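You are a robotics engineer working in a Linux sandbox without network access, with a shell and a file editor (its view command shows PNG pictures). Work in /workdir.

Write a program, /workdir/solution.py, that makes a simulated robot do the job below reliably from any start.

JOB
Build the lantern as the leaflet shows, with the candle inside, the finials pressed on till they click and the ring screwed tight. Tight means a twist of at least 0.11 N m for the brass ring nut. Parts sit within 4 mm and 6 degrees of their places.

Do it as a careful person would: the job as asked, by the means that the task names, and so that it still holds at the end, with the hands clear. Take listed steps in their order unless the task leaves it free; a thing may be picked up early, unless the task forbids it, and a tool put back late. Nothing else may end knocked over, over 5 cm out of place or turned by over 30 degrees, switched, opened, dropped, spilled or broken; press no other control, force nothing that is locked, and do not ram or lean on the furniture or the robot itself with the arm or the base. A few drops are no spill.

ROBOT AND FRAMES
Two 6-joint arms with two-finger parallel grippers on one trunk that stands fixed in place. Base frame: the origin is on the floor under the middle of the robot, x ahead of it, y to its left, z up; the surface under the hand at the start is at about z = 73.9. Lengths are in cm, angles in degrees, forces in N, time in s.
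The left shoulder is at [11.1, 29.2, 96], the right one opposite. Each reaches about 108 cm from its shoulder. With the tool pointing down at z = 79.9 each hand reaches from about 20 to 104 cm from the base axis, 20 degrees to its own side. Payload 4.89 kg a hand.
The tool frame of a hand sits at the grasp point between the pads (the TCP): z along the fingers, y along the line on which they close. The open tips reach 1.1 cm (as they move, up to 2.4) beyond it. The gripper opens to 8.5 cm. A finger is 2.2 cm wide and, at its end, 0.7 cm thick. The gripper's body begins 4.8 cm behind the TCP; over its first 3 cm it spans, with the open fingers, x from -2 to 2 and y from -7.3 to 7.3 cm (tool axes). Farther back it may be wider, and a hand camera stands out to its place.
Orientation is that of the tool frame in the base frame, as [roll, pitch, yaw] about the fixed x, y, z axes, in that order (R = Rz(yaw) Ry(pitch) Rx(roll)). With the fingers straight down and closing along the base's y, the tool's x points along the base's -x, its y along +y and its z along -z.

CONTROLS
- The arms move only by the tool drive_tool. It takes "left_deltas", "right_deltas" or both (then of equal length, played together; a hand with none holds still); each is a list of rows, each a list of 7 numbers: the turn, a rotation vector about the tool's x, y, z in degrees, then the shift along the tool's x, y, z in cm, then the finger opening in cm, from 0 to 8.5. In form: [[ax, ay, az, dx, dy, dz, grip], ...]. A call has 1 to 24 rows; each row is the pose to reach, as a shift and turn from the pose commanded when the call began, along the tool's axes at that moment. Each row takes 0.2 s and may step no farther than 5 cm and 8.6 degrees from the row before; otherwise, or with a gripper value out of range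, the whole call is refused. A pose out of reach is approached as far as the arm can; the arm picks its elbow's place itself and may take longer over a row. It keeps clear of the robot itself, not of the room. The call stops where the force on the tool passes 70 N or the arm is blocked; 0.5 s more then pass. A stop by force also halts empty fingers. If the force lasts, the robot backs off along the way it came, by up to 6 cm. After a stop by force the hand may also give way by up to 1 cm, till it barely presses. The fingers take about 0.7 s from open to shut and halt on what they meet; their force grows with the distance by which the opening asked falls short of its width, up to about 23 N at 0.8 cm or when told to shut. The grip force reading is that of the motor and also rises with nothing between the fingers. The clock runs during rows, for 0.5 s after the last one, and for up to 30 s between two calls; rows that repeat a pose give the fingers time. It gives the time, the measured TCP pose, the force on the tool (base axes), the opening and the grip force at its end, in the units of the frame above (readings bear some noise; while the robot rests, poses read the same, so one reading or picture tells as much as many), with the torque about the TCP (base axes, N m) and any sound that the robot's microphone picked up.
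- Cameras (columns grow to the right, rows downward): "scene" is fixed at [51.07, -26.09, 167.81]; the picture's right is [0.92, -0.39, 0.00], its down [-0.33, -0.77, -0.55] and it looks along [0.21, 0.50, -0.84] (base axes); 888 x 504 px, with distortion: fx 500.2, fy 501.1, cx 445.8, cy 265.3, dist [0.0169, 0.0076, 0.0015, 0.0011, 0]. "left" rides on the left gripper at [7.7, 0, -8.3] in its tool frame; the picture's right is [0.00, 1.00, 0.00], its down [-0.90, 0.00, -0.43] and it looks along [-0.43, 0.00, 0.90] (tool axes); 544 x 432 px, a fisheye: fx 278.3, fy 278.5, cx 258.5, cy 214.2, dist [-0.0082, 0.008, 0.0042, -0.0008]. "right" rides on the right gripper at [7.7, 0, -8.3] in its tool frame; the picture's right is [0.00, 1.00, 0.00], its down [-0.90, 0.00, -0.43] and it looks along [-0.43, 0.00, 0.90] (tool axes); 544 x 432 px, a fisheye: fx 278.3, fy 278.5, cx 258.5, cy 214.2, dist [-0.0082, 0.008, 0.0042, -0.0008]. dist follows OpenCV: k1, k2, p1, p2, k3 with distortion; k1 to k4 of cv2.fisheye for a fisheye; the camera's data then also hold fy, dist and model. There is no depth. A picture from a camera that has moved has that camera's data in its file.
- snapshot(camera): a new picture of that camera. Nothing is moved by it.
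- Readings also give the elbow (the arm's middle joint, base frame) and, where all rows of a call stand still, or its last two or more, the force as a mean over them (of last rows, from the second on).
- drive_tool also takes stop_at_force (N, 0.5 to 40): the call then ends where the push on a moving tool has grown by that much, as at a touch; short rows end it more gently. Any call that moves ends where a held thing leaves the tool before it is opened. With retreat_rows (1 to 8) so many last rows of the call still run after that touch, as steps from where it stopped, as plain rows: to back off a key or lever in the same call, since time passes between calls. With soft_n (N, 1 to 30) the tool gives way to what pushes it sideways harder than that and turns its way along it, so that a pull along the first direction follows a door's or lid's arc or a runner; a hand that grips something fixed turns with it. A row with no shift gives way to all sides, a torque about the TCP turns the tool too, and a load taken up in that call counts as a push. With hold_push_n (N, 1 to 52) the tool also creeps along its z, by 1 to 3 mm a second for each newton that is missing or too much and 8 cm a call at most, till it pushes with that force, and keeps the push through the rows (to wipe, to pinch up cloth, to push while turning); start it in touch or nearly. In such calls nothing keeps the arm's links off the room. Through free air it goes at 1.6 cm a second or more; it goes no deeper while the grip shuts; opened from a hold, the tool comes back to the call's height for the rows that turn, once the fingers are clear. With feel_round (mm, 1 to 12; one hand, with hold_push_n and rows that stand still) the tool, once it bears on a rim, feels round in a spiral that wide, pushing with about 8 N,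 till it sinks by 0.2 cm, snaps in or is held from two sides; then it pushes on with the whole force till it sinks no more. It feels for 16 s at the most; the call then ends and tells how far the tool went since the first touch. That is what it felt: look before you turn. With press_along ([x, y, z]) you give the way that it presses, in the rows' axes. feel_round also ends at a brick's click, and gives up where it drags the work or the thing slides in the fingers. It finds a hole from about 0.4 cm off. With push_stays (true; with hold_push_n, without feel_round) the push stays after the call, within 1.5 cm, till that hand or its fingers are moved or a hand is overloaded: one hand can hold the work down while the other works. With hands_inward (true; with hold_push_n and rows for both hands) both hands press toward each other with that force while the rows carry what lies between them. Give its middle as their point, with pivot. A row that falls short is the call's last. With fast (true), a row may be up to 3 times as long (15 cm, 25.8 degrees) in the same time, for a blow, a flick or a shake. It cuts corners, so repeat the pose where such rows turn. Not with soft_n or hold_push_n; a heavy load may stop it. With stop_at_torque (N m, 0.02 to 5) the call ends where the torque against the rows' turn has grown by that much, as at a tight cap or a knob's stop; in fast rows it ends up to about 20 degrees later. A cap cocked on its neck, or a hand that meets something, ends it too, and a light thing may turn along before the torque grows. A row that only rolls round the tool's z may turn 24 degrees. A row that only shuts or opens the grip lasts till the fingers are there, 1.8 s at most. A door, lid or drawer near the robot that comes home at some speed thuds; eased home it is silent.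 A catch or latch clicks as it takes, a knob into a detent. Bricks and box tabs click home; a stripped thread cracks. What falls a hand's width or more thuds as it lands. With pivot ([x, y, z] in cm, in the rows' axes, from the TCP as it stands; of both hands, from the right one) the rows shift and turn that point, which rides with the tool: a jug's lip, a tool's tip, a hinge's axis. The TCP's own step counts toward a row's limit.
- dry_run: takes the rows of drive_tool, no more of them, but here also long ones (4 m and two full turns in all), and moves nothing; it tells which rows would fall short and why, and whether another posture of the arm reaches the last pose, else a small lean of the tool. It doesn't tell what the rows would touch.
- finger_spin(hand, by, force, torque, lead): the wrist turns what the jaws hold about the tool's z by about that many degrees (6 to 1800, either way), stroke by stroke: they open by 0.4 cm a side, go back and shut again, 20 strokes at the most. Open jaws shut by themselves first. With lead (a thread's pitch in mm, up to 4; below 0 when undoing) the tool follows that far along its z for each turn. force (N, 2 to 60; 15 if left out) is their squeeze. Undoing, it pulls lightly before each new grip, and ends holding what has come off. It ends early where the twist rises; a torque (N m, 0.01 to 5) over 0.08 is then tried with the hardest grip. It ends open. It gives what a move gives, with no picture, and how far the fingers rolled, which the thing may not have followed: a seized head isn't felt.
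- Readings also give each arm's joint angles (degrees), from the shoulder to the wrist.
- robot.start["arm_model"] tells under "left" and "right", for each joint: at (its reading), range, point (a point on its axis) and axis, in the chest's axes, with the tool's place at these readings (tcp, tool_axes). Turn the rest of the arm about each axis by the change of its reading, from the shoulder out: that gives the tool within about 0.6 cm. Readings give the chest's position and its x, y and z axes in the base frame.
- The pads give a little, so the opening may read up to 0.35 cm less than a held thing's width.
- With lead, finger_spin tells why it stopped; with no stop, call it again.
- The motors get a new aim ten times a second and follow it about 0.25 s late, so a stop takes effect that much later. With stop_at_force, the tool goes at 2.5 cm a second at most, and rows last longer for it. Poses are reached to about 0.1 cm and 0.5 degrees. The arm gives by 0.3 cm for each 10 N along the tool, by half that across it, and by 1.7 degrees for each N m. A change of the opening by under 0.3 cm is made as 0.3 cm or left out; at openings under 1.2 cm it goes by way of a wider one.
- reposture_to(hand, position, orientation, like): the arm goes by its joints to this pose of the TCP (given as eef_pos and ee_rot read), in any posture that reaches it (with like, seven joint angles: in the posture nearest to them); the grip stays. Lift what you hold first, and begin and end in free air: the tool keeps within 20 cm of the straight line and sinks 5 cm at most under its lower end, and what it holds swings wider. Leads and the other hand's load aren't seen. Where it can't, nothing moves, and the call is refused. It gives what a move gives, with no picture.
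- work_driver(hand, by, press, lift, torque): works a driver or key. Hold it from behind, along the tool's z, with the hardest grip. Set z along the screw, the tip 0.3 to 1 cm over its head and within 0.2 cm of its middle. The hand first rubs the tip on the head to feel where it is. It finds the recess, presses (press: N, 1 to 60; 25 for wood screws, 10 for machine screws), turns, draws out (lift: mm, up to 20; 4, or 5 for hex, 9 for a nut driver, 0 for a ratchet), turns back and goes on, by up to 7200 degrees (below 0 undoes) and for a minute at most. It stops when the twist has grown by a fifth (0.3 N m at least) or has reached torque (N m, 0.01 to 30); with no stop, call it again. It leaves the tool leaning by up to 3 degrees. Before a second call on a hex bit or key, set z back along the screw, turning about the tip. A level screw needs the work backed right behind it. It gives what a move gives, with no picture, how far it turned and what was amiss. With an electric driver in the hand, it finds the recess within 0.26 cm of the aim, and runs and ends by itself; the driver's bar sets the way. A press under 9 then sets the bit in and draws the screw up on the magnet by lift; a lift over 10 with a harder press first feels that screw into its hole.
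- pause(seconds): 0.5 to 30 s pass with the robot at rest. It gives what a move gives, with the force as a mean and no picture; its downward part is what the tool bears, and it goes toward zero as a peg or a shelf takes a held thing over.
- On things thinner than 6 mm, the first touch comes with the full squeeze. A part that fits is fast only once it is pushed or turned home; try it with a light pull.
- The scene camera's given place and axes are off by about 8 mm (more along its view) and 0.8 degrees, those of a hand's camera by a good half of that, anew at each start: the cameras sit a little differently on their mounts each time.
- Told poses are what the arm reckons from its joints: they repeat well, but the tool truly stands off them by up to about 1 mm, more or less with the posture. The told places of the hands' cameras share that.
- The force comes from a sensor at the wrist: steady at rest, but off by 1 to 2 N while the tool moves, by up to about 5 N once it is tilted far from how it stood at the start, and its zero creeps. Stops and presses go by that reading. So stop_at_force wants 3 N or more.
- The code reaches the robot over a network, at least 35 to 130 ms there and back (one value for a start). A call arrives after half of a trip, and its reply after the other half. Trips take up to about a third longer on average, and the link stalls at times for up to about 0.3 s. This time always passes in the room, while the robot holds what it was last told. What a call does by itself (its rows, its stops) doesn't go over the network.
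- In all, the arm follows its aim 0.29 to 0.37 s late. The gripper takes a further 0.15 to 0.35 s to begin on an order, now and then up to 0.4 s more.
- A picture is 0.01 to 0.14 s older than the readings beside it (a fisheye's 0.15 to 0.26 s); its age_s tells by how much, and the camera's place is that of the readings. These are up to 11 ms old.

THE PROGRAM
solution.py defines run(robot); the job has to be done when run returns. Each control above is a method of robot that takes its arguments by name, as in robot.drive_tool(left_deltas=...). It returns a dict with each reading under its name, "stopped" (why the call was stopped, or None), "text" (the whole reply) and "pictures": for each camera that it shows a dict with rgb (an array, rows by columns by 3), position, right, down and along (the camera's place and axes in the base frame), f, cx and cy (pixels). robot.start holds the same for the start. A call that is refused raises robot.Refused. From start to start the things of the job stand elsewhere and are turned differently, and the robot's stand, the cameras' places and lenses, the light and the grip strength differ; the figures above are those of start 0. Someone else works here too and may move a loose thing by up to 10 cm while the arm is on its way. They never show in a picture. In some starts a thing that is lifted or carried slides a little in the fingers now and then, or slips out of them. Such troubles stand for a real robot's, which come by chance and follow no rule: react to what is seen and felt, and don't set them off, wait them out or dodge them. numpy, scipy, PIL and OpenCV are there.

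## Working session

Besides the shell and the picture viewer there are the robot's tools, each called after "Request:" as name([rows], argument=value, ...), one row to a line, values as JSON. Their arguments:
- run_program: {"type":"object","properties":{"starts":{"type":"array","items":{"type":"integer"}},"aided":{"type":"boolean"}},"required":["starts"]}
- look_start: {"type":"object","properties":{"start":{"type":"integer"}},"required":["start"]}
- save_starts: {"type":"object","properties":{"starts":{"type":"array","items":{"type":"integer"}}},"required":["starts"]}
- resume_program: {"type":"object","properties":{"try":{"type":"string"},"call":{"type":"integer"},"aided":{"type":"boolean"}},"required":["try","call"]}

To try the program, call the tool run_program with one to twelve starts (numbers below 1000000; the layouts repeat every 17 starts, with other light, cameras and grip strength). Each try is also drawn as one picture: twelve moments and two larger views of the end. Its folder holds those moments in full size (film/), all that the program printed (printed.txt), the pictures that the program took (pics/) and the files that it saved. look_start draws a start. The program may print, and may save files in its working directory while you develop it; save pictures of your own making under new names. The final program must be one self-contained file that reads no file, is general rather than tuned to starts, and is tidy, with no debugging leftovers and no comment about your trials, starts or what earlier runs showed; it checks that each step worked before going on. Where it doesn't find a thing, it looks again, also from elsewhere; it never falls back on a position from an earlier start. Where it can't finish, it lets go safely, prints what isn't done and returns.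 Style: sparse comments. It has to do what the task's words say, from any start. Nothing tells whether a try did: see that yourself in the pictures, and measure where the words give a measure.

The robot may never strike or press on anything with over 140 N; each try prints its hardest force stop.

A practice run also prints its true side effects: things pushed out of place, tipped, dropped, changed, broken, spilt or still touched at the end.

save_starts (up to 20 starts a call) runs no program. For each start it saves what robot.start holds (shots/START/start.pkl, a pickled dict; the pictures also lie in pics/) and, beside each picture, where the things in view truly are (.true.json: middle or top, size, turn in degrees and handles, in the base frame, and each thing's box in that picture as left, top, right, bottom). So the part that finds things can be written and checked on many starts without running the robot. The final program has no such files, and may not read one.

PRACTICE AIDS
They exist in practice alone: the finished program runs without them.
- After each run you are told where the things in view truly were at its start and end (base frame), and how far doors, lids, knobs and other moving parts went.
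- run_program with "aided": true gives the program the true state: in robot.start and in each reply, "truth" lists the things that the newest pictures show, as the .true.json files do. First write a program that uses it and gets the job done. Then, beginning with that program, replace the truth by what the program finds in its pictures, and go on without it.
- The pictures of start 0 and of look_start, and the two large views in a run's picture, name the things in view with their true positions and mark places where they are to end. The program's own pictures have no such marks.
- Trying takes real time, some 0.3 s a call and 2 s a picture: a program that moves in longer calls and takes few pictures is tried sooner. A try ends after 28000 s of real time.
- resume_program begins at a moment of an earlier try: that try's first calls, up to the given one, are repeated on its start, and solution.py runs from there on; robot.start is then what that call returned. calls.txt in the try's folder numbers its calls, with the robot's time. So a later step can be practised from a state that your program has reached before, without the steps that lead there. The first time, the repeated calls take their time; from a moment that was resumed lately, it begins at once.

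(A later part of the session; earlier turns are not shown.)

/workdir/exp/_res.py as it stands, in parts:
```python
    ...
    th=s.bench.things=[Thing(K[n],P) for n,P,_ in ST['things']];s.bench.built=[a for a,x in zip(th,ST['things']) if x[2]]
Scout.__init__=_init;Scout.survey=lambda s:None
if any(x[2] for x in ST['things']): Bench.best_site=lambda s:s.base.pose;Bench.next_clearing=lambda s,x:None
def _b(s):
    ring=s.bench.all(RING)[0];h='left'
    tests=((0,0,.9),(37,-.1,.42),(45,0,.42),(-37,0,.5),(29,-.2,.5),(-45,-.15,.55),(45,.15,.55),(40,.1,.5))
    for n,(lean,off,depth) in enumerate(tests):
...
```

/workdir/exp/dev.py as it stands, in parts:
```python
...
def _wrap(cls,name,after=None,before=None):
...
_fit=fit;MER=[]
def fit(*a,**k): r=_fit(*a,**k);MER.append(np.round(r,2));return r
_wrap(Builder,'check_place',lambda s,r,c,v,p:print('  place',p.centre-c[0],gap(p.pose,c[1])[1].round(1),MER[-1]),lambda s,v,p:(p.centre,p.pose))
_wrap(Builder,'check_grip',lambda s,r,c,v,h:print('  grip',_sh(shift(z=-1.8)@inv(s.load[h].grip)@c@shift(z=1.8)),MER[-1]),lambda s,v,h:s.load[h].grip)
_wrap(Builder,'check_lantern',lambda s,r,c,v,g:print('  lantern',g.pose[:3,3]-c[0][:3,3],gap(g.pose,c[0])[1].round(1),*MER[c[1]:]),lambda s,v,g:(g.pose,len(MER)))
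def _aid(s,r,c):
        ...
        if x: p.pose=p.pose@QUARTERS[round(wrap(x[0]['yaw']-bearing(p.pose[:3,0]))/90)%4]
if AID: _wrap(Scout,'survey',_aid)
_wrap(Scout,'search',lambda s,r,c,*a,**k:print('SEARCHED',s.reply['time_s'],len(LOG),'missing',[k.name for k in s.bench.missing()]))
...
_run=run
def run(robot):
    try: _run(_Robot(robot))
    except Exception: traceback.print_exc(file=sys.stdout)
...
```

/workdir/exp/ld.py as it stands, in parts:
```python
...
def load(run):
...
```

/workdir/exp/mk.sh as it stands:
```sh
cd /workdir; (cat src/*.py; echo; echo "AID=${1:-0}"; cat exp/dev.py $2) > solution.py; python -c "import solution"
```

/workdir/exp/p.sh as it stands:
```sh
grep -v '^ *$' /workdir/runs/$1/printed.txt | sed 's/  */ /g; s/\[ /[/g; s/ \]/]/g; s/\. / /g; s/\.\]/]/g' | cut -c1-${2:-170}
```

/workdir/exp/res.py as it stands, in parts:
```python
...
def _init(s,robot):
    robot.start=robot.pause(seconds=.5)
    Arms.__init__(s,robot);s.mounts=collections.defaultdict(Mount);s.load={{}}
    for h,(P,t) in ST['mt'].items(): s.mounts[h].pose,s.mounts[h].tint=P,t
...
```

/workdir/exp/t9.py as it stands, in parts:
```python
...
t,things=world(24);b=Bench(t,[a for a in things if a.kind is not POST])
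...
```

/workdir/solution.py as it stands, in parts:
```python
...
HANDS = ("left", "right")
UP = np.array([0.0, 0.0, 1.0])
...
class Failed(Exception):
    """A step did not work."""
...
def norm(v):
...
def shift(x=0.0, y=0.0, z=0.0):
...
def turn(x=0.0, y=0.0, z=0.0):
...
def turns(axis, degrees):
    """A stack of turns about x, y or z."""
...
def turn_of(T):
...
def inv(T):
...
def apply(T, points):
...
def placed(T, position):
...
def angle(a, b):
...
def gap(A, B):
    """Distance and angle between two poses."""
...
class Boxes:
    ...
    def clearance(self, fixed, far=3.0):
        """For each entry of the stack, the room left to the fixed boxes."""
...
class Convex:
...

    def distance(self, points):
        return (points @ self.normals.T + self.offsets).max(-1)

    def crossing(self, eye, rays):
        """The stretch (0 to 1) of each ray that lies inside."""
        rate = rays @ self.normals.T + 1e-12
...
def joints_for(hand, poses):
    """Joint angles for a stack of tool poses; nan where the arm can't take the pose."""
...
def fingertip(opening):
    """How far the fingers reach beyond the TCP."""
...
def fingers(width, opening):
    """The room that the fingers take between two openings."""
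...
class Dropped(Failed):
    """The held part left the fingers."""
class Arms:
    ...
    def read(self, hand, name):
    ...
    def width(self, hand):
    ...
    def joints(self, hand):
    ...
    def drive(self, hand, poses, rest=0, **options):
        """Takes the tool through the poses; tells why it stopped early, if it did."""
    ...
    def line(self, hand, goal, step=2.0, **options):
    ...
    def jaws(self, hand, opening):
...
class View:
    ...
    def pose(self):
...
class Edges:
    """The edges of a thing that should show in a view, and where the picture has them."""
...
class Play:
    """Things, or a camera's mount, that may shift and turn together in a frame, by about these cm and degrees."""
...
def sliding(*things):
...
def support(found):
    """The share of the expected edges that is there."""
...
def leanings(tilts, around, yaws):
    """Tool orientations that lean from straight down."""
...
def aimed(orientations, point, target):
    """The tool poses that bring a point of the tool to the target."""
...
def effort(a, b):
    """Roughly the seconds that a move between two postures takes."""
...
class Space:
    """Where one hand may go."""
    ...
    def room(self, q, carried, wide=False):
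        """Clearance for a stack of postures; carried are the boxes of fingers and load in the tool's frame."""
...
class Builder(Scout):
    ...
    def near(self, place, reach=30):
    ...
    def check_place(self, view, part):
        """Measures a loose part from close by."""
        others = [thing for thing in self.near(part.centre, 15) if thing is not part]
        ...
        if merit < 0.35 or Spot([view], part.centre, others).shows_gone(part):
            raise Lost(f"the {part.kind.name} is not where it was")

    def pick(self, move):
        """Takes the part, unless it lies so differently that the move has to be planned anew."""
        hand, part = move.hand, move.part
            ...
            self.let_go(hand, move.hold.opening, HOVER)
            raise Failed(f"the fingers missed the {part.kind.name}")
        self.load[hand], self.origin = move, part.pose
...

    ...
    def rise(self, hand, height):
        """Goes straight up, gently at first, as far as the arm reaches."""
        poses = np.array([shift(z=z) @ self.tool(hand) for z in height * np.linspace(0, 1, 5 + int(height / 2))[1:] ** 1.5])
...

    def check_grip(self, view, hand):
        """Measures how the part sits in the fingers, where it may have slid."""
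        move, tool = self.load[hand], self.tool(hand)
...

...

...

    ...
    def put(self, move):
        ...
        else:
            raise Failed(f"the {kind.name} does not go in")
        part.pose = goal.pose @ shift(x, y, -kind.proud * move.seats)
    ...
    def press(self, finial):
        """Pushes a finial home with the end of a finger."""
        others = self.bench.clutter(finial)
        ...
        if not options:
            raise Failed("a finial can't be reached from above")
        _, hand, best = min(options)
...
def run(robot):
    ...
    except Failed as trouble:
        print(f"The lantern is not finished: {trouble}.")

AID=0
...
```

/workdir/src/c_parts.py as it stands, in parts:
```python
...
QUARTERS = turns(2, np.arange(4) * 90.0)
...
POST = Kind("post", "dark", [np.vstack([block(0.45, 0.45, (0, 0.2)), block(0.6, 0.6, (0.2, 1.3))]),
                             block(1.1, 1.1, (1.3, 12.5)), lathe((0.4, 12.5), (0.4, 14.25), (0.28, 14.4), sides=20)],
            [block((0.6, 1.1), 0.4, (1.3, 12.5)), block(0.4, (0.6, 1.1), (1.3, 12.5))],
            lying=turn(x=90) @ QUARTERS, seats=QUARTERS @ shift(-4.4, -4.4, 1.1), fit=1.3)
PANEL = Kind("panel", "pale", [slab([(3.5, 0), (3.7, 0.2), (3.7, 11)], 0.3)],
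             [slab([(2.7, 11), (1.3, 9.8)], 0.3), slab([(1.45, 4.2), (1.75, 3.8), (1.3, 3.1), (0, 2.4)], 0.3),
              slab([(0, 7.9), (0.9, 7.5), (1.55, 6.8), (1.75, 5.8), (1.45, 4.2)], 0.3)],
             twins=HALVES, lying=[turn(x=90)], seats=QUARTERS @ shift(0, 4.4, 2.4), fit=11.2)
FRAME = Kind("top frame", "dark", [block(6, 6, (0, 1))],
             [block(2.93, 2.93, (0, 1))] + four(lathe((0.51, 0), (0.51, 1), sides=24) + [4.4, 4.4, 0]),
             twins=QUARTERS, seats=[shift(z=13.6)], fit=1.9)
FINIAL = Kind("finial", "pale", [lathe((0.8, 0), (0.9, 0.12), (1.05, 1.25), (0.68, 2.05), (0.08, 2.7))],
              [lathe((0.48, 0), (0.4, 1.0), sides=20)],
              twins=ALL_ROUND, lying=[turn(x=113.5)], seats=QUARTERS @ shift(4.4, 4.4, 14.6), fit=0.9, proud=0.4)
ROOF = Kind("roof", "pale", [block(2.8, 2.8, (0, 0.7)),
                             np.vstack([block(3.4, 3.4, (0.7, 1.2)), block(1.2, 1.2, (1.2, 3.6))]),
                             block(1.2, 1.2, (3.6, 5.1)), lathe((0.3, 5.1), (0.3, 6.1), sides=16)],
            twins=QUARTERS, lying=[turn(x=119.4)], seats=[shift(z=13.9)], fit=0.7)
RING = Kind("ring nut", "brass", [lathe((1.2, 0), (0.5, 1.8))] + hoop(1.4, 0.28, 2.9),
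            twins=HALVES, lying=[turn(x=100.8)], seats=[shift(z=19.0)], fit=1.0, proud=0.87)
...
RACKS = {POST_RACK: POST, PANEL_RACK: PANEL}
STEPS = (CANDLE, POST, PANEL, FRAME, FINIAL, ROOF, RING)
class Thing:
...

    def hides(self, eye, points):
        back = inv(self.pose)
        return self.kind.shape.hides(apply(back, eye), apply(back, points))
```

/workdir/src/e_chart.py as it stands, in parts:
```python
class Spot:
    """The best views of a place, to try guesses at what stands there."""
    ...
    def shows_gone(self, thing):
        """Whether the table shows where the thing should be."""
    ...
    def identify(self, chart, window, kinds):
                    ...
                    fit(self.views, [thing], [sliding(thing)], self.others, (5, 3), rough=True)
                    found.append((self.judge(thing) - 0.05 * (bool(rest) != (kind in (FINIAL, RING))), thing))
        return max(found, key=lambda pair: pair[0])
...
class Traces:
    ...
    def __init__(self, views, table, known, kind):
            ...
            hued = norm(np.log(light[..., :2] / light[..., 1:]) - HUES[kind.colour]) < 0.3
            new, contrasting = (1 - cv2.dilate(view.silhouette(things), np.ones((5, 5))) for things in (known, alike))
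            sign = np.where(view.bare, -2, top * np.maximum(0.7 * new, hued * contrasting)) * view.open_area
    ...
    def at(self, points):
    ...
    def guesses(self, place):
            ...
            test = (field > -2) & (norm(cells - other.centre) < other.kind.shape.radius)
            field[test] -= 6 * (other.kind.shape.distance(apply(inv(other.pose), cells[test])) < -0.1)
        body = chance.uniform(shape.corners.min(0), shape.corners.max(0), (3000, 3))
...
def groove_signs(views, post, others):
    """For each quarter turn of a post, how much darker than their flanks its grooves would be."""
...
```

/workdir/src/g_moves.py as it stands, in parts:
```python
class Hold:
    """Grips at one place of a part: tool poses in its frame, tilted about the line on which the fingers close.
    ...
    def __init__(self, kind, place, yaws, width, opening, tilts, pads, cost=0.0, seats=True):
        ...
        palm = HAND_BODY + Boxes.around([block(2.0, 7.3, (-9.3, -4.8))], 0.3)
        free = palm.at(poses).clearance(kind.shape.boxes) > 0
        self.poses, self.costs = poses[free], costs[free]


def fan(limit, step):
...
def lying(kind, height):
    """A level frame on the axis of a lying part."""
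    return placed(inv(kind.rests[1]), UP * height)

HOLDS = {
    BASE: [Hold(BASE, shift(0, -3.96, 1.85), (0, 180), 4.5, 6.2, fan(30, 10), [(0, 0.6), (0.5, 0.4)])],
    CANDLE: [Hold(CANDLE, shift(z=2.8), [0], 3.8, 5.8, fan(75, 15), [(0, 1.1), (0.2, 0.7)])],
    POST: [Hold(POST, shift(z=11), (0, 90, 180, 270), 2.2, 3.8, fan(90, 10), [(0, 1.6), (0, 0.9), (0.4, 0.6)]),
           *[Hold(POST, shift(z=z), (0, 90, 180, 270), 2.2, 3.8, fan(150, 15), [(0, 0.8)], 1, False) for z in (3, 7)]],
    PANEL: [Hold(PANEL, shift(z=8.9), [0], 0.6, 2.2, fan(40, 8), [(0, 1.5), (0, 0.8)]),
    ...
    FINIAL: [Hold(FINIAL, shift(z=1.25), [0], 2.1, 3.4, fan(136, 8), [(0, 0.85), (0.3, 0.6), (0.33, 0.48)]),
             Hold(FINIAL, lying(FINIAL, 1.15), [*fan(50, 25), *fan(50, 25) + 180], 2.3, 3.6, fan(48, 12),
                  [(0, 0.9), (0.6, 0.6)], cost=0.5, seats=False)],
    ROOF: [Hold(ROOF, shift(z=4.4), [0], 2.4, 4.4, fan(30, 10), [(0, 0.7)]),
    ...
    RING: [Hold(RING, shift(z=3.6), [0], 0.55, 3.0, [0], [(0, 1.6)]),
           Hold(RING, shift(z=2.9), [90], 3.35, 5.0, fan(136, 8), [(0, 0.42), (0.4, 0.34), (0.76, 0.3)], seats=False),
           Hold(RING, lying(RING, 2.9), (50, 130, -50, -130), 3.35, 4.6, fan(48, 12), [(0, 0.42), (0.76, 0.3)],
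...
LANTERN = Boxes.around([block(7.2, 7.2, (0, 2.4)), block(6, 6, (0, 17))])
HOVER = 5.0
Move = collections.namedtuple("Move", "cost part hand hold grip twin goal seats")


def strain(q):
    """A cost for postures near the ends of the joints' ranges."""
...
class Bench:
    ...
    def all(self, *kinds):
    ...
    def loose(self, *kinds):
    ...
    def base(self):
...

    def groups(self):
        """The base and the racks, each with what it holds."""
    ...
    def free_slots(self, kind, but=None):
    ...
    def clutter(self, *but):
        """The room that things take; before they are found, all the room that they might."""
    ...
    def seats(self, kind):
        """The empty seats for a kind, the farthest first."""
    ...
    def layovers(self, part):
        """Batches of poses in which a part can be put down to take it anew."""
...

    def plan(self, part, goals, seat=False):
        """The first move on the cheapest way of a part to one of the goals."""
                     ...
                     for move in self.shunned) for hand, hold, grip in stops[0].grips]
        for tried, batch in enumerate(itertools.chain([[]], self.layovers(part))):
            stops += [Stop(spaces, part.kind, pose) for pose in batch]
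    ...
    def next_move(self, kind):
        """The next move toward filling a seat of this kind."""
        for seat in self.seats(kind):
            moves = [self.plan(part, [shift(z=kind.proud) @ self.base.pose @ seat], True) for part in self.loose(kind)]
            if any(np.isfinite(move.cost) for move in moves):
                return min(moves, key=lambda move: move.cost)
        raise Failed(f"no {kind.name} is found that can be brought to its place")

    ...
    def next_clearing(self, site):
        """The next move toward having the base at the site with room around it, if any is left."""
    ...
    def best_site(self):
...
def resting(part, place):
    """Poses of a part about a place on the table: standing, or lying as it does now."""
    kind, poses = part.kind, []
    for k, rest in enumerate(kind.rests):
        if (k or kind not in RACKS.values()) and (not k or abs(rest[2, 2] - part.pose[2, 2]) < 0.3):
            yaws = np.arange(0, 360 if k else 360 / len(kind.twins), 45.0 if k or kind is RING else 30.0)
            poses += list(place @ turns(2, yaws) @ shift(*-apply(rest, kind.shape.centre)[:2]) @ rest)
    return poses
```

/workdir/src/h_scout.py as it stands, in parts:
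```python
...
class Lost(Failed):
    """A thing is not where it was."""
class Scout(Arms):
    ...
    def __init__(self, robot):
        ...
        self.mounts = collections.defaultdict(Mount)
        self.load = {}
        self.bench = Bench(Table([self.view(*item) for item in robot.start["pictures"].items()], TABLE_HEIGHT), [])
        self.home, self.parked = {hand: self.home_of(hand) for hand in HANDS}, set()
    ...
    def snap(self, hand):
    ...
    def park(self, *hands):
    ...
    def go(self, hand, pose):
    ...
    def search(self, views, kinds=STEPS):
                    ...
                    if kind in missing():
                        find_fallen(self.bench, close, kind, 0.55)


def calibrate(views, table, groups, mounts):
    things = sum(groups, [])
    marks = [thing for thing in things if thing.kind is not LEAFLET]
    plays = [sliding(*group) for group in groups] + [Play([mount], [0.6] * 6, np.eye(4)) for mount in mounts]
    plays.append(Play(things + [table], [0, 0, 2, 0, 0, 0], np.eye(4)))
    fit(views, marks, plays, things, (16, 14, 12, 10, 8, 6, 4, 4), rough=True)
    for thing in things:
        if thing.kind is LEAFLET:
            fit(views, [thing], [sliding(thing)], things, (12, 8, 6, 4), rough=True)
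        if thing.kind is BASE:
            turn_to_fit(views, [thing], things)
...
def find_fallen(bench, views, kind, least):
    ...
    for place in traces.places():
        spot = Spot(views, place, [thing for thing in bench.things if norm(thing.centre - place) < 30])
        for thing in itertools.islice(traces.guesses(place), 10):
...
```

```bash
cd /workdir && cat > src/i_build.py <<'E'


# ---------------------------------------------------------------- building

BEARERS = {PANEL: POST, FRAME: POST, FINIAL: FRAME, ROOF: FRAME, RING: ROOF}
PECKS = [radius * np.array([np.cos(a), np.sin(a)]) for radius, count in ((0, 2), (0.13, 4), (0.26, 8))
         for a in (np.arange(count) / count + 0.25) * 2 * np.pi]
TIGHT = 0.19


class Builder(Scout):
    def __init__(self, robot):
        super().__init__(robot)
        self.origin = self.grasp = None
        self.fastened = []

    def check_place(self, view, part):
        """Measures a loose part from close by."""
        others = self.bench.near(part.centre, 15, part)
        if part.kind in RACKS.values() and part.pose[2, 2] > 0.8:
            play = Play([part], [0.3, 0.3, 0, 0.5, 0.5, 4], part.pose)
        else:
            play = sliding(part)
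            fit([view], [part], [play], others, (10, 8, 5, 4), rough=True)
        merit, = fit([view], [part], [play], others, (5, 4, 3, 2))
        if merit < 0.3 or Spot([view], part.centre, others).shows_gone(part):
            raise Lost(f"the {part.kind.name} is not where it was")

    def check_grip(self, view, hand):
        """Measures how the part sits in the fingers, where it may have slid."""
        move, tool = self.load[hand], self.tool(hand)
        part, downs = move.part, -np.array([self.grasp[2, :3], tool[2, :3]])
        part.pose = tool @ inv(move.grip)
        others = self.bench.near(part.centre, 10, part)
        edges = Edges(view, part, others)

        def merit(slide):
            part.pose = tool @ shift(*slide @ downs) @ inv(move.grip)
            return support([edges]) - 0.1 * abs(slide).sum()

        steps = np.arange(-0.3, 1.3, 0.1)
        slide = max(np.array(list(itertools.product(steps, steps if angle(*downs) > 20 else [0]))), key=merit)
        part.pose = tool @ shift(*slide @ downs) @ inv(move.grip)
        spread = [0.1, 0.06, 0.1] + ([5, 5, 5] if part.kind is FINIAL else [0.5, 1.5, 0.5])
        if fit([view], [part], [Play([part], spread, tool @ shift(z=1.8))], others, (6, 4, 3, 2))[0] < 0.25:
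            raise Failed(f"the {part.kind.name} sits askew in the fingers")
        self.load[hand] = move._replace(grip=inv(part.pose) @ tool)

    def check_seat(self, view, seat):
        """Measures the lantern or rack and, by the parts that bear it, a seat in it."""
        group = min(self.bench.groups(), key=lambda group: group[0].distance(seat.pose[:3, 3]))
        others = self.bench.near(seat.centre, 20)
        if max(fit([view], group, [Play(group + [seat], [0.5, 0.5, 0.05, 0, 0, 3])], others, (8, 5, 3, 2))) < 0.55:
            raise Lost(f"the {group[0].kind.name} is not where it was")
        bearers = [part for part in group if part.kind is BEARERS.get(seat.kind) and norm((part.centre - seat.centre)[:2]) < 7]
        if bearers:
            fit([view], bearers, [Play(bearers + [seat], [0.07, 0.07, 0, 0, 0, 0.7])], others, (3, 2))

    def holds(self, hand):
        return hand in self.load and self.width(hand) > 0.3

    def rise(self, hand, height):
        """Goes straight up, gently at first, as far as the arm reaches."""
        poses = np.array([shift(z=z) @ self.tool(hand) for z in height * np.linspace(0, 1, 3 + int(height))[1:] ** 1.5])
        if len(poses := poses[np.isfinite(joints_for(hand, poses)[:, 0])]):
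            self.drive(hand, poses)

    def lower(self, hand, target, depth, step, force):
        """Goes down toward a depth under the target till something bears; tells how far above the target that is."""
        self.line(hand, shift(z=-depth) @ target, step, stop_at_force=force)
        return self.tool(hand)[2, 3] - target[2, 3]

    def let_go(self, hand, opening, height=HOVER):
        self.jaws(hand, opening)
        self.load.pop(hand, None)
        self.rise(hand, height)

    def pick(self, move):
        """Takes the part, unless it lies so differently that the move has to be planned anew."""
        hand, part, hold = move.hand, move.part, move.hold
        part.pose = part.pose @ move.twin
        self.grip[hand] = hold.opening
        for _ in range(4):
            planned = part.pose @ move.grip
            self.go(hand, shift(z=HOVER) @ planned)
            self.check_place(self.snap(hand), part)
            grasp = part.pose @ move.grip
            distance, swing = gap(planned, grasp)
            if distance < 0.5 and swing < 5:
                break
            q = joints_for(hand, np.array([grasp, shift(z=HOVER) @ grasp]))
            if Space(hand, self.bench.table, self.bench.clutter(part)).room(q, hold.boxes).min() < 0:
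                return False
        self.line(hand, shift(z=HOVER - 1) @ grasp)
        self.line(hand, grasp, 0.5, rest=1, stop_at_force=6)
        if gap(self.tool(hand), grasp)[0] > 0.3 or abs(self.jaws(hand, 0) - hold.width) > 0.2 + min(hold.width / 6, 0.35):
            self.let_go(hand, hold.opening)
            raise Failed(f"the fingers missed the {part.kind.name}")
        self.load[hand], self.origin, self.grasp = move, part.pose, grasp
        self.rise(hand, HOVER)
        return True

    def put(self, move):
        hand, part, kind = move.hand, move.part, move.part.kind
        if move.seats and kind is RING:
            move = move._replace(goal=wound_back(hand, move.goal @ move.grip) @ inv(move.grip))
        self.go(hand, shift(z=kind.fit + 2.5 if move.seats else HOVER) @ move.goal @ move.grip)
        if not self.holds(hand):
            raise Dropped(f"the {kind.name} slipped out of the fingers")
        if move.seats:
            self.insert(move, kind.fit - kind.proud)
            part.pose = shift(z=-kind.proud) @ part.pose
            if kind is RING:
                self.screw(hand, part)
        elif any(gap(slot, move.goal)[0] < 1 for slot in self.bench.free_slots(kind, part)):
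            self.insert(move, 2.0 if kind is PANEL else kind.fit)
        else:
            drop = STANDING_DROP * (kind is RING and move.goal[2, 3] > self.bench.table.height + 1 and move.goal[2, 2] > 0.9)
            self.line(hand, shift(z=HOVER - 1.5) @ move.goal @ move.grip)
            self.lower(hand, move.goal @ move.grip, drop + 0.3, 0.3, 4)
            part.pose = shift(z=-drop) @ move.goal
        self.let_go(hand, move.hold.opening, 7)
        if move.seats:
            self.confirm(hand, part)

    def insert(self, move, entry):
        """Lowers the held part into a seat, trying around it where the part catches."""
        hand, kind = move.hand, move.part.kind
        seat, overshoot = Thing(kind, move.goal), 0.3 * (kind is not FINIAL)
        for offset in PECKS:
            view = self.snap(hand)
            self.check_grip(view, hand)
            self.check_seat(view, seat)
            target = seat.pose @ shift(*offset) @ self.load[hand].grip
            self.line(hand, shift(z=entry + 0.9) @ target, 1.0, rest=1)
            short = self.lower(hand, target, min(overshoot, 2.3 - entry), 0.22, 4)
            for force in (7, 12):
                if 0.3 < short < entry - 0.45:
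                    short = self.lower(hand, target, overshoot, 0.5, force)
            if short < np.clip(entry - 0.45, 0.3, 1.3):
                move.part.pose = seat.pose @ shift(*offset)
                return
            self.rise(hand, max(entry + 1.5 - short, 1))
        raise Failed(f"the {kind.name} does not go in")

    def confirm(self, hand, part):
        """Sees that the part has stayed in its seat."""
        views, others = [self.snap(hand)], self.bench.near(part.centre, 10, part)
        if not seated(views, part, others):
            views = self.circle(part.centre, 26, 3, upright=35)
            if not seated(views, part, others):
                raise Lost(f"the {part.kind.name} has not stayed in its seat")
        self.bench.built.append(part)

    def screw(self, hand, ring):
        """Runs the held ring down its stud in half turns, pressing so that the lantern stays put."""
        start = self.tool(hand)

        def rolled():
            return (turn_of(inv(start) @ self.tool(hand))[2] + 20) % 360 - 20

        def roll(degrees, step, **options):
            steps = np.linspace(0, degrees, 2 + int(abs(degrees) / step))
            self.drive(hand, self.tool(hand) @ turns(2, np.r_[steps[1] / 3, steps[1:]]), **options)
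            return self.read(hand, "torque")[2]

        for _ in range(40):
            slack = self.read(hand, "torque")[2]
            nearly_down = start[2, 3] - self.tool(hand)[2, 3] > RING.proud - 0.2
            while rolled() < 175:
                twist = roll(180 - rolled(), 5 if nearly_down else 12, hold_push_n=8, stop_at_torque=0.12)
                for _ in range(12):
                    if twist - slack > 0.06:
                        twist = roll(2, 1, rest=2, hold_push_n=12)
                    if twist - slack > TIGHT:
                        ring.pose = ring.pose @ turn(z=-rolled())
                        self.fastened.append(ring)
                        return
            regrip = placed(start, self.tool(hand)[:3, 3] * UP + start[:3, 3] * [1, 1, 0])
            self.jaws(hand, 5.0)
            roll(-rolled(), 22)
            self.line(hand, regrip)
            if abs(self.jaws(hand, 0) - self.load[hand].hold.width) > 0.3:
                raise Lost("the ring has come off its stud")
        raise Failed("the ring does not get tight")

    def press(self, finial):
        """Pushes a finial home with the end of a finger."""
        poses = aimed(leanings((0, 8, 16), 30, 15), [0, 0.35, fingertip(0)], apply(finial.pose, [0, 0, 2.7]))
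        options = []
        for hand in HANDS:
            q, above = joints_for(hand, poses), joints_for(hand, shift(z=3) @ poses)
            cost = effort(above, self.joints(hand)) + strain(above) + angle(poses[:, :3, 2], -UP) + 3 * (hand in self.parked)
            best = Space(hand, self.bench.table, self.bench.clutter(finial)).best(q, cost, fingers(0, 0).boxes)
            options += [(cost[k], hand, k) for k in itertools.islice(best, 1)]
        if not options:
            raise Failed("a finial can't be reached from above")
        _, hand, best = min(options)
        self.grip[hand], self.heard, aim = 0, "", Thing(FINIAL, poses[best])
        self.go(hand, shift(z=3) @ aim.pose)
        self.check_seat(self.snap(hand), aim)
        self.line(hand, shift(z=1.5) @ aim.pose)
        if self.lower(hand, aim.pose, 0.4, 0.2, 5) < 0.75:
            for force in (15, 26, 38, 50):
                if "snap" not in self.heard:
                    self.drive(hand, [self.tool(hand)], rest=5, hold_push_n=force)
        self.rise(hand, 3)
        if "snap" not in self.heard:
            raise Failed("a finial did not click")
        self.fastened.append(finial)

    def transfer(self, move):
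        """Carries out a move; after a mishap it frees the hand and looks at what has changed."""
        hand, bench = move.hand, self.bench
        if np.isinf(move.cost):
            raise Failed(f"no grip reaches the {move.part.kind.name}")
        try:
            if self.pick(move):
                self.put(move)
        except Failed as trouble:
            print(f"Setback: {trouble}.")
            if not isinstance(trouble, (Lost, Dropped)):
                bench.shunned.append(move)
            place = self.tool(hand)[:3, 3]
            if self.holds(hand):
                with contextlib.suppress(Dropped):
                    self.put_back(hand)
            if hand in self.load:
                place = self.tool(hand)[:3, 3]
                self.let_go(hand, move.hold.opening, 8)
            views = self.circle(np.r_[place[:2], bench.table.height + 2], 36, 4, upright=24)
            if move.part is not bench.base:
                bench.things.remove(move.part)
            track(bench, views)
            self.search(views, [move.part.kind])

    def put_back(self, hand):
        move = self.load[hand]
        self.rise(hand, 3)
        grip = move.grip if self.bench.free_slots(move.part.kind) else inv(self.origin) @ self.grasp
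        self.put(move._replace(goal=self.origin, grip=grip, seats=False))

    def build(self):
        self.survey()
        bench = self.bench
        site = bench.best_site()
        for _ in range(20):
            if move := bench.next_clearing(site):
                self.transfer(move)
        for kind in STEPS:
            for _ in range(10 + 5 * len(kind.seats)):
                if bench.seats(kind):
                    self.transfer(bench.next_move(kind))
            if kind is FINIAL:
                for finial in bench.all(FINIAL):
                    if finial not in self.fastened:
                        self.press(finial)
        self.park(*HANDS)


def seated(views, part, others):
    probe = Thing(part.kind, part.pose)
    merit, = fit(views, [probe], [Play([probe], [0.15, 0.15, 0.15, 1, 1, 3])], others, (5, 3, 2))
    distance, swing = gap(probe.pose, part.pose)
    return merit > 0.4 and distance < 0.45 and swing < 8


def wound_back(hand, tool):
    """The tool rolled back so far that the wrist has more than a half turn ahead."""
    rolls = tool @ turns(2, np.arange(0.0, 360, 5))
    q = joints_for(hand, rolls)[:, 5]
    return rolls[np.nanargmin(abs(q * np.sign(np.nanmedian(np.diff(q))) + 110))]


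def run(robot):
    try:
        Builder(robot).build()
    except Failed as trouble:
        print(f"The lantern is not finished: {trouble}.")
E
python - <<'E'
p='src/g_moves.py';s=open(p).read()
s=s.replace("return placed(inv(kind.rests[1]), UP * height)","return placed(inv(kind.rests[1]) @ turn(z=90), UP * height)")
s=s.replace('"""A level frame on the axis of a lying part."""','"""A level frame on the axis of a lying part, its y across it."""')
a=s.index("           Hold(RING, shift(z=2.9)");b=s.index("}\nLANTERN")
s=s[:a]+'''           Hold(RING, lying(RING, 0.1), (0, 180), 2.3, 4.4, fan(45, 9), [(0, 0.9), (0, 0.42), (0.15, 0.55)], 0, False),
           Hold(RING, lying(RING, 0.1), (-25, 25, 155, 205), 2.3, 3.6, fan(45, 9), [(0.15, 0.55), (0.6, 0.7)], 2, False)],
'''+s[b:]
s=s.replace('''[*fan(50, 25), *fan(50, 25) + 180], 2.3, 3.6, fan(48, 12),
                  [(0, 0.9), (0.6, 0.6)], cost=0.5, seats=False)],''','''(-25, 25, 155, 205), 2.3, 3.6, fan(48, 12), [(0, 0.9), (0.6, 0.6)], 1, False),
             Hold(FINIAL, lying(FINIAL, 1.15), (-55, 55, 125, 235), 2.5, 3.8, fan(48, 12), [(0, 0.9), (0.6, 0.6)], 2, False)],''')
s=s.replace('''        free = palm.at(poses).clearance(kind.shape.boxes) > 0
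''','''        free = palm.at(poses).clearance(kind.shape.boxes) > 0
        free &= [fingers(width + 0.7, opening).distance(apply(inv(T), kind.shape.corners)).min() > 0 for T in poses]
''')
s=s.replace("HOVER = 5.0\n","HOVER = 5.0\nSTANDING_DROP = 1.4  # the fingers reach below the ring's foot while they stand it up\n")
s=s.replace("shift(*-apply(rest, kind.shape.centre)[:2]) @ rest)\n","shift(*-apply(rest, kind.shape.centre)[:2], STANDING_DROP * (kind is RING and not k)) @ rest)\n")
s=s.replace("(not k or abs(rest[2, 2] - part.pose[2, 2]) < 0.3)","(not k or (k == 1 or kind is POST) and part.pose[2, 2] < 0.8)")
s=s.replace("standing, or lying as it does now","standing, or lying if it does now")
s=s.replace('''    def plan(self, part, goals, seat=False):''','''    def plan(self, part, goals, seat=False, direct=False):''')
s=s.replace("itertools.chain([[]], self.layovers(part))","itertools.chain([[]], [] if direct else self.layovers(part))")
s=s.replace('''            moves = [self.plan(part, [shift(z=kind.proud) @ self.base.pose @ seat], True) for part in self.loose(kind)]
            if any(np.isfinite(move.cost) for move in moves):
                return min(moves, key=lambda move: move.cost)
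''','''            goals = [shift(z=kind.proud) @ self.base.pose @ seat]
            for part in sorted(self.loose(kind), key=lambda part: self.plan(part, goals, True, direct=True).cost):
                if np.isfinite((move := self.plan(part, goals, True)).cost):
                    return move
''')
s=s.replace('''    def groups(self):''','''    def near(self, place, reach, but=None):
        return [thing for thing in self.things if thing is not but and thing.distance(place) < reach]

    def groups(self):''')
open(p,'w').write(s)
p='src/c_parts.py';s=open(p).read()
s=s.replace('''    def hides(self, eye, points):
        back''','''    def distance(self, points):
        return self.kind.shape.distance(apply(inv(self.pose), points))

    def hides(self, eye, points):
        back''').replace("lying=[turn(x=113.5)]","lying=[turn(x=113.5), turn(x=82.4)]")
open(p,'w').write(s)
p='src/e_chart.py';s=open(p).read()
s=s.replace("0.05 * (bool(rest) != (kind in (FINIAL, RING)))","0.05 * (rest != (kind in (FINIAL, RING)))")
s=s.replace("other.kind.shape.distance(apply(inv(other.pose), cells[test]))","other.distance(cells[test])")
s=s.replace("            new, contrasting =","            hued |= (view.picture[\"rgb\"][..., 0] > 245) & (kind.colour != \"dark\")\n            new, contrasting =")
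open(p,'w').write(s)
p='src/h_scout.py';s=open(p).read()
s=s.replace("[thing for thing in bench.things if norm(thing.centre - place) < 30]","bench.near(place, 20)")
s=s.replace('''                        find_fallen(self.bench, close, kind, 0.55)
''','''                        find_fallen(self.bench, close, kind, 0.55)
        self.find_grooves(views)

    def find_grooves(self, views):
        for post in set(self.bench.loose(POST)) - self.grooved:
            for _ in range(4):
                signs = groove_signs(views, post, self.bench.near(post.centre, 15))
                if np.diff(np.sort(signs))[-1] > 5:
                    break
                views = views + self.circle(apply(post.pose, [0, 0, 11]), 24, 2, upright=35)
            post.pose = post.pose @ QUARTERS[signs.argmax()]
            self.grooved.add(post)
''').replace("        self.load = {}\n","        self.load, self.grooved = {}, set()\n")
s=s.replace("for post in set(self.bench.loose(POST)) - self.grooved:","for post in [post for post in self.bench.loose(POST) if post not in self.grooved]:")
open(p,'w').write(s)
p='exp/dev.py';s=open(p).read()
s=s.replace("check_lantern","check_seat").replace("*MER[c[1]:])","max(MER[c[1]]),MER[-1].min())")
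s=s.replace("if AID: _wrap(Scout,'survey',_aid)","_seated=seated\ndef seated(v,p,o):\n    r=_seated(v,p,o);q=FITS[-1][0].pose;print('  seated',r,MER[-1],q[:3,3]-p.pose[:3,3],gap(q,p.pose)[1].round(1));return r")
s=s.replace("MER=[]","MER=[];FITS=[]").replace("MER.append(np.round(r,2));","MER.append(np.round(r,2));FITS.append(a[1]);")
s=s.replace("    try: _run(","    if 'truth' in robot.start: pass\n    try: _run(")
open(p,'w').write(s)
p='exp/res.py';s=open(p).read()
s=s.replace("s.load={{}}","s.load={{}};s.grooved=set()").replace("Scout.__init__=_init;","Scout.__init__=_init\ndef _sv(s):\n    s.grooved=set(s.bench.things)\n    if not s.bench.seats(ROOF): s.fastened=s.bench.all(FINIAL)\n").replace("Scout.survey=lambda s:None","Scout.survey=_sv")
open(p,'w').write(s)
E
python exp/res.py 019_start8 83; sh exp/mk.sh 0 exp/_res.py; python exp/t9.py | grep all;python -c "
from solution import *
print({k.name:[len(h.poses) for h in v] for k,v in HOLDS.items()})"
```

```text
call 425 put
[89.79 51.81 75.53] 99 all 19 1.1
[105.6   32.63  75.53] -54 all 5 2.3
[83.08 31.96 75.53] 157 all 129 0.8
[67.17  8.08 75.53] 72 all 152 0.4
{'base': [42], 'candle': [33], 'post': [304, 68, 72], 'panel': [22, 24, 22, 20, 96, 98, 116, 116], 'top frame': [70], 'finial': [175, 108, 108], 'roof': [7, 8], 'ring nut': [1, 88, 104]}
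```

Request:
resume_program(try="019_start8", call=425)

```text
start 8: the program ran to its end; ended at 1119 s after 161 calls; force stops 0; side effects: none; picture: runs/022_start8/film.png
truly, at the start (base frame, cm): lantern base middle [76.7, 6.0, 75.7], turned -67.0 degrees; grooved post middle [90.9, 38.8, 82.2], turned -96.0 degrees; lantern panel middle [87.5, -17.3, 80.6], turned -11.0 degrees; grooved post middle [90.3, 33.3, 82.2], turned 84.0 degrees; lantern panel middle [86.6, -21.8, 80.6], turned -11.0 degrees; grooved post middle [89.7, 27.7, 82.2], turned -6.0 degrees; lantern panel middle [85.7, -26.3, 80.6], turned -11.0 degrees; grooved post middle [89.2, 22.1, 82.2], turned 174.0 degrees; lantern panel middle [84.9, -30.8, 80.6], turned -11.0 degrees; battery candle middle [63.7, 21.6, 77.3], turned 60.0 degrees; top frame middle [73.6, -12.9, 75.0], turned 88.0 degrees; lantern roof middle [72.6, -34.7, 77.6], turned 69.0 degrees; pointed finial middle [64.1, 30.2, 75.4], turned 162.0 degrees; pointed finial middle [76.1, 29.3, 75.4], turned 16.0 degrees; pointed finial middle [76.7, 38.2, 75.4], turned 45.0 degrees; pointed finial middle [91.1, 6.2, 75.4], turned -62.0 degrees
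truly, at the end (base frame, cm): lantern base middle [72.7, 1.7, 75.7], turned 175.0 degrees; lantern panel middle [72.2, -2.7, 82.4], turned -6.0 degrees; grooved post middle [68.7, 6.5, 82.8], turned -95.0 degrees; lantern panel middle [77.1, 1.2, 82.4], turned 84.0 degrees; grooved post middle [67.8, -2.3, 82.8], turned -5.0 degrees; lantern panel middle [73.2, 6.1, 82.4], turned 174.0 degrees; grooved post middle [76.6, -3.2, 82.8], turned 85.0 degrees; lantern panel middle [68.3, 2.2, 82.4], turned 84.0 degrees; battery candle middle [72.7, 1.6, 78.3], turned 176.0 degrees; top frame middle [72.7, 1.7, 88.6], turned 173.0 degrees; lantern roof middle [72.7, 1.7, 91.4], turned -99.0 degrees; pointed finial middle [67.8, -2.3, 90.5], turned -12.0 degrees; pointed finial middle [76.6, -3.2, 90.5], turned 7.0 degrees; pointed finial middle [68.7, 6.5, 90.5], turned 20.0 degrees; pointed finial middle [77.5, 5.6, 90.5], turned -148.0 degrees; brass ring nut middle [72.7, 1.7, 95.7], turned -99.0 degrees
```

```bash
cd /workdir && sh exp/p.sh 022_start8 | sed 's/push_n//; s/,at_torq0.12//; s/ d\[[^]]*\]//'| cut -c1-120 | head -70
```

```text
MOVE t834.4 c1 ring nut left cost 10.1 lean 45/56 [69 36 75]->[68 -19 76] relay
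 #0 place [-0.03 -0.14 -0] 0.7 [0.7]
 c13 at_forc4 STOP z76.82 F[-0 1 2] M-0.11 w2.28 
MOVE t870.6 c15 ring nut left cost 3.5 lean 0/0 [68 -19 77]->[73 3 94] 
 #1 place [0.05 0.2 0] 2.2 [0.79]
 #2 grip [-0.01 0.01 -0.3][-0 -0.1 -0] [0.78]
 lantern [-0.01 0.07 -0] 0.1 0.91 0.91
 c27 8 z98.30 F[-1 0 7] M0.03 w0.56 
 c32 8 z98.17 F[-2 1 7] M0.02 w0.56 
 c37 8 z98.10 F[-2 -1 7] M0.03 w0.56 
 c42 8 z98.10 F[-2 1 6] M0.04 w0.56 
 c47 8 z98.03 F[-2 -0 8] M0.03 w0.56 
 c52 8 z97.95 F[-1 1 9] M0.02 w0.56 
 c57 8 z97.87 F[-2 -1 8] M0.03 w0.56 
 c62 8 z97.87 F[-1 1 7] M0.02 w0.56 
 c67 8 z97.81 F[-1 0 8] M0.02 w0.56 
 c72 8 z97.75 F[-2 -1 7] M0.02 w0.56 
 c77 8 z97.68 F[-1 -0 6] M0.03 w0.56 
 c82 8 STOP z97.69 F[-1 1 0] M-0.05 w0.56 
 c83 8 STOP z97.68 F[-1 1 1] M-0.04 w0.56 
 c88 8 STOP z97.68 F[-1 1 0] M-0.04 w0.56 
 c89 8 STOP z97.68 F[-1 0 -0] M-0.01 w0.56 
 c90 8 STOP z97.68 F[-0 1 -1] M-0.02 w0.56 
 c91 8 STOP z97.68 F[-0 1 0] M-0.02 w0.56 
 c92 8 STOP z97.67 F[-1 1 -0] M-0.02 w0.56 
 c93 8 STOP z97.69 F[-0 1 0] M-0.02 w0.56 
 c94 8 STOP z97.69 F[-0 1 0] M-0.02 w0.56 
 c95 8 STOP z97.69 F[-0 1 0] M-0.02 w0.56 
 c96 8 STOP z97.69 F[-0 1 -1] M-0.02 w0.56 
 c97 8 STOP z97.68 F[-0 0 -0] M-0.04 w0.56 
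 c98 8 STOP z97.68 F[0 1 0] M-0.02 w0.56 
 c99 8 STOP z97.67 F[-0 0 -0] M-0.02 w0.56 
 c100 8 STOP z97.69 F[-0 1 -0] M-0.03 w0.56 
 c101 8 STOP z97.69 F[-0 1 0] M-0.02 w0.56 
 c102 8 STOP z97.69 F[-0 0 0] M-0.03 w0.56 
 c103 8 STOP z97.69 F[-0 0 -0] M-0.03 w0.56 
 c104 8 STOP z97.69 F[-0 1 -1] M-0.02 w0.56 
 c105 8 STOP z97.66 F[-0 1 -0] M-0.03 w0.56 
 c106 8 STOP z97.66 F[-0 1 -0] M-0.02 w0.56 
 c107 8 STOP z97.66 F[-0 1 -1] M-0.02 w0.56 
 c108 8 STOP z97.65 F[-0 1 0] M-0.01 w0.56 
 c109 8 STOP z97.66 F[-1 1 -0] M-0.02 w0.56 
 c110 8 STOP z97.66 F[-0 0 -0] M-0.02 w0.56 
 c111 8 STOP z97.66 F[-0 0 -1] M-0.01 w0.56 
 c112 8 STOP z97.64 F[-0 0 -1] M-0.02 w0.56 
 c113 8 STOP z97.64 F[0 0 -0] M-0.02 w0.56 
 c114 8 STOP z97.64 F[0 0 -0] M-0.01 w0.56 
 c115 8 STOP z97.65 F[-1 0 -1] M-0.01 w0.56 
 c116 8 STOP z97.65 F[-0 0 -0] M-0.03 w0.56 
 c117 8 STOP z97.65 F[-0 0 -1] M-0.02 w0.56 
 c118 8 STOP z97.65 F[-0 0 0] M-0.02 w0.56 
 c119 8 STOP z97.65 F[-1 0 -0] M-0.02 w0.56 
 c120 8 STOP z97.65 F[-1 0 -0] M-0.02 w0.56 
 c121 8 STOP z97.65 F[-0 1 -1] M-0.02 w0.56 
 c122 8 STOP z97.66 F[-1 0 -0] M-0.01 w0.56 
 c123 8 STOP z97.66 F[-1 0 -0] M-0.02 w0.56 
 c124 8 STOP z97.65 F[-0 1 -1] M-0.01 w0.56 
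 c125 8 STOP z97.65 F[-2 1 -0] M-0.03 w0.56 
 c126 8 STOP z97.66 F[-0 0 0] M-0.02 w0.56 
 c127 8 STOP z97.66 F[-0 0 0] M-0.04 w0.56 
 c128 8 STOP z97.66 F[-0 0 -1] M-0.01 w0.56 
 c129 8 STOP z97.63 F[-1 -0 -1] M-0.02 w0.56 
 c130 8 STOP z97.63 F[-0 0 0] M-0.02 w0.56 
 c131 8 STOP z97.63 F[0 1 -0] M-0.03 w0.56 
 c132 8 STOP z97.64 F[-1 1 0] M-0.03 w0.56 
 c133 8 STOP z97.64 F[-1 0 -0] M-0.02 w0.56 
 c134 8 STOP z97.64 F[-1 1 -1] M-0.02 w0.56 
 c135 8 STOP z97.63 F[-1 1 0] M0.02 w0.56 
 c136 8 STOP z97.62 F[-1 1 -1] M-0.01 w0.56 
 c137 8 STOP z97.62 F[-1 1 -0] M-0.01 w0.56 
```

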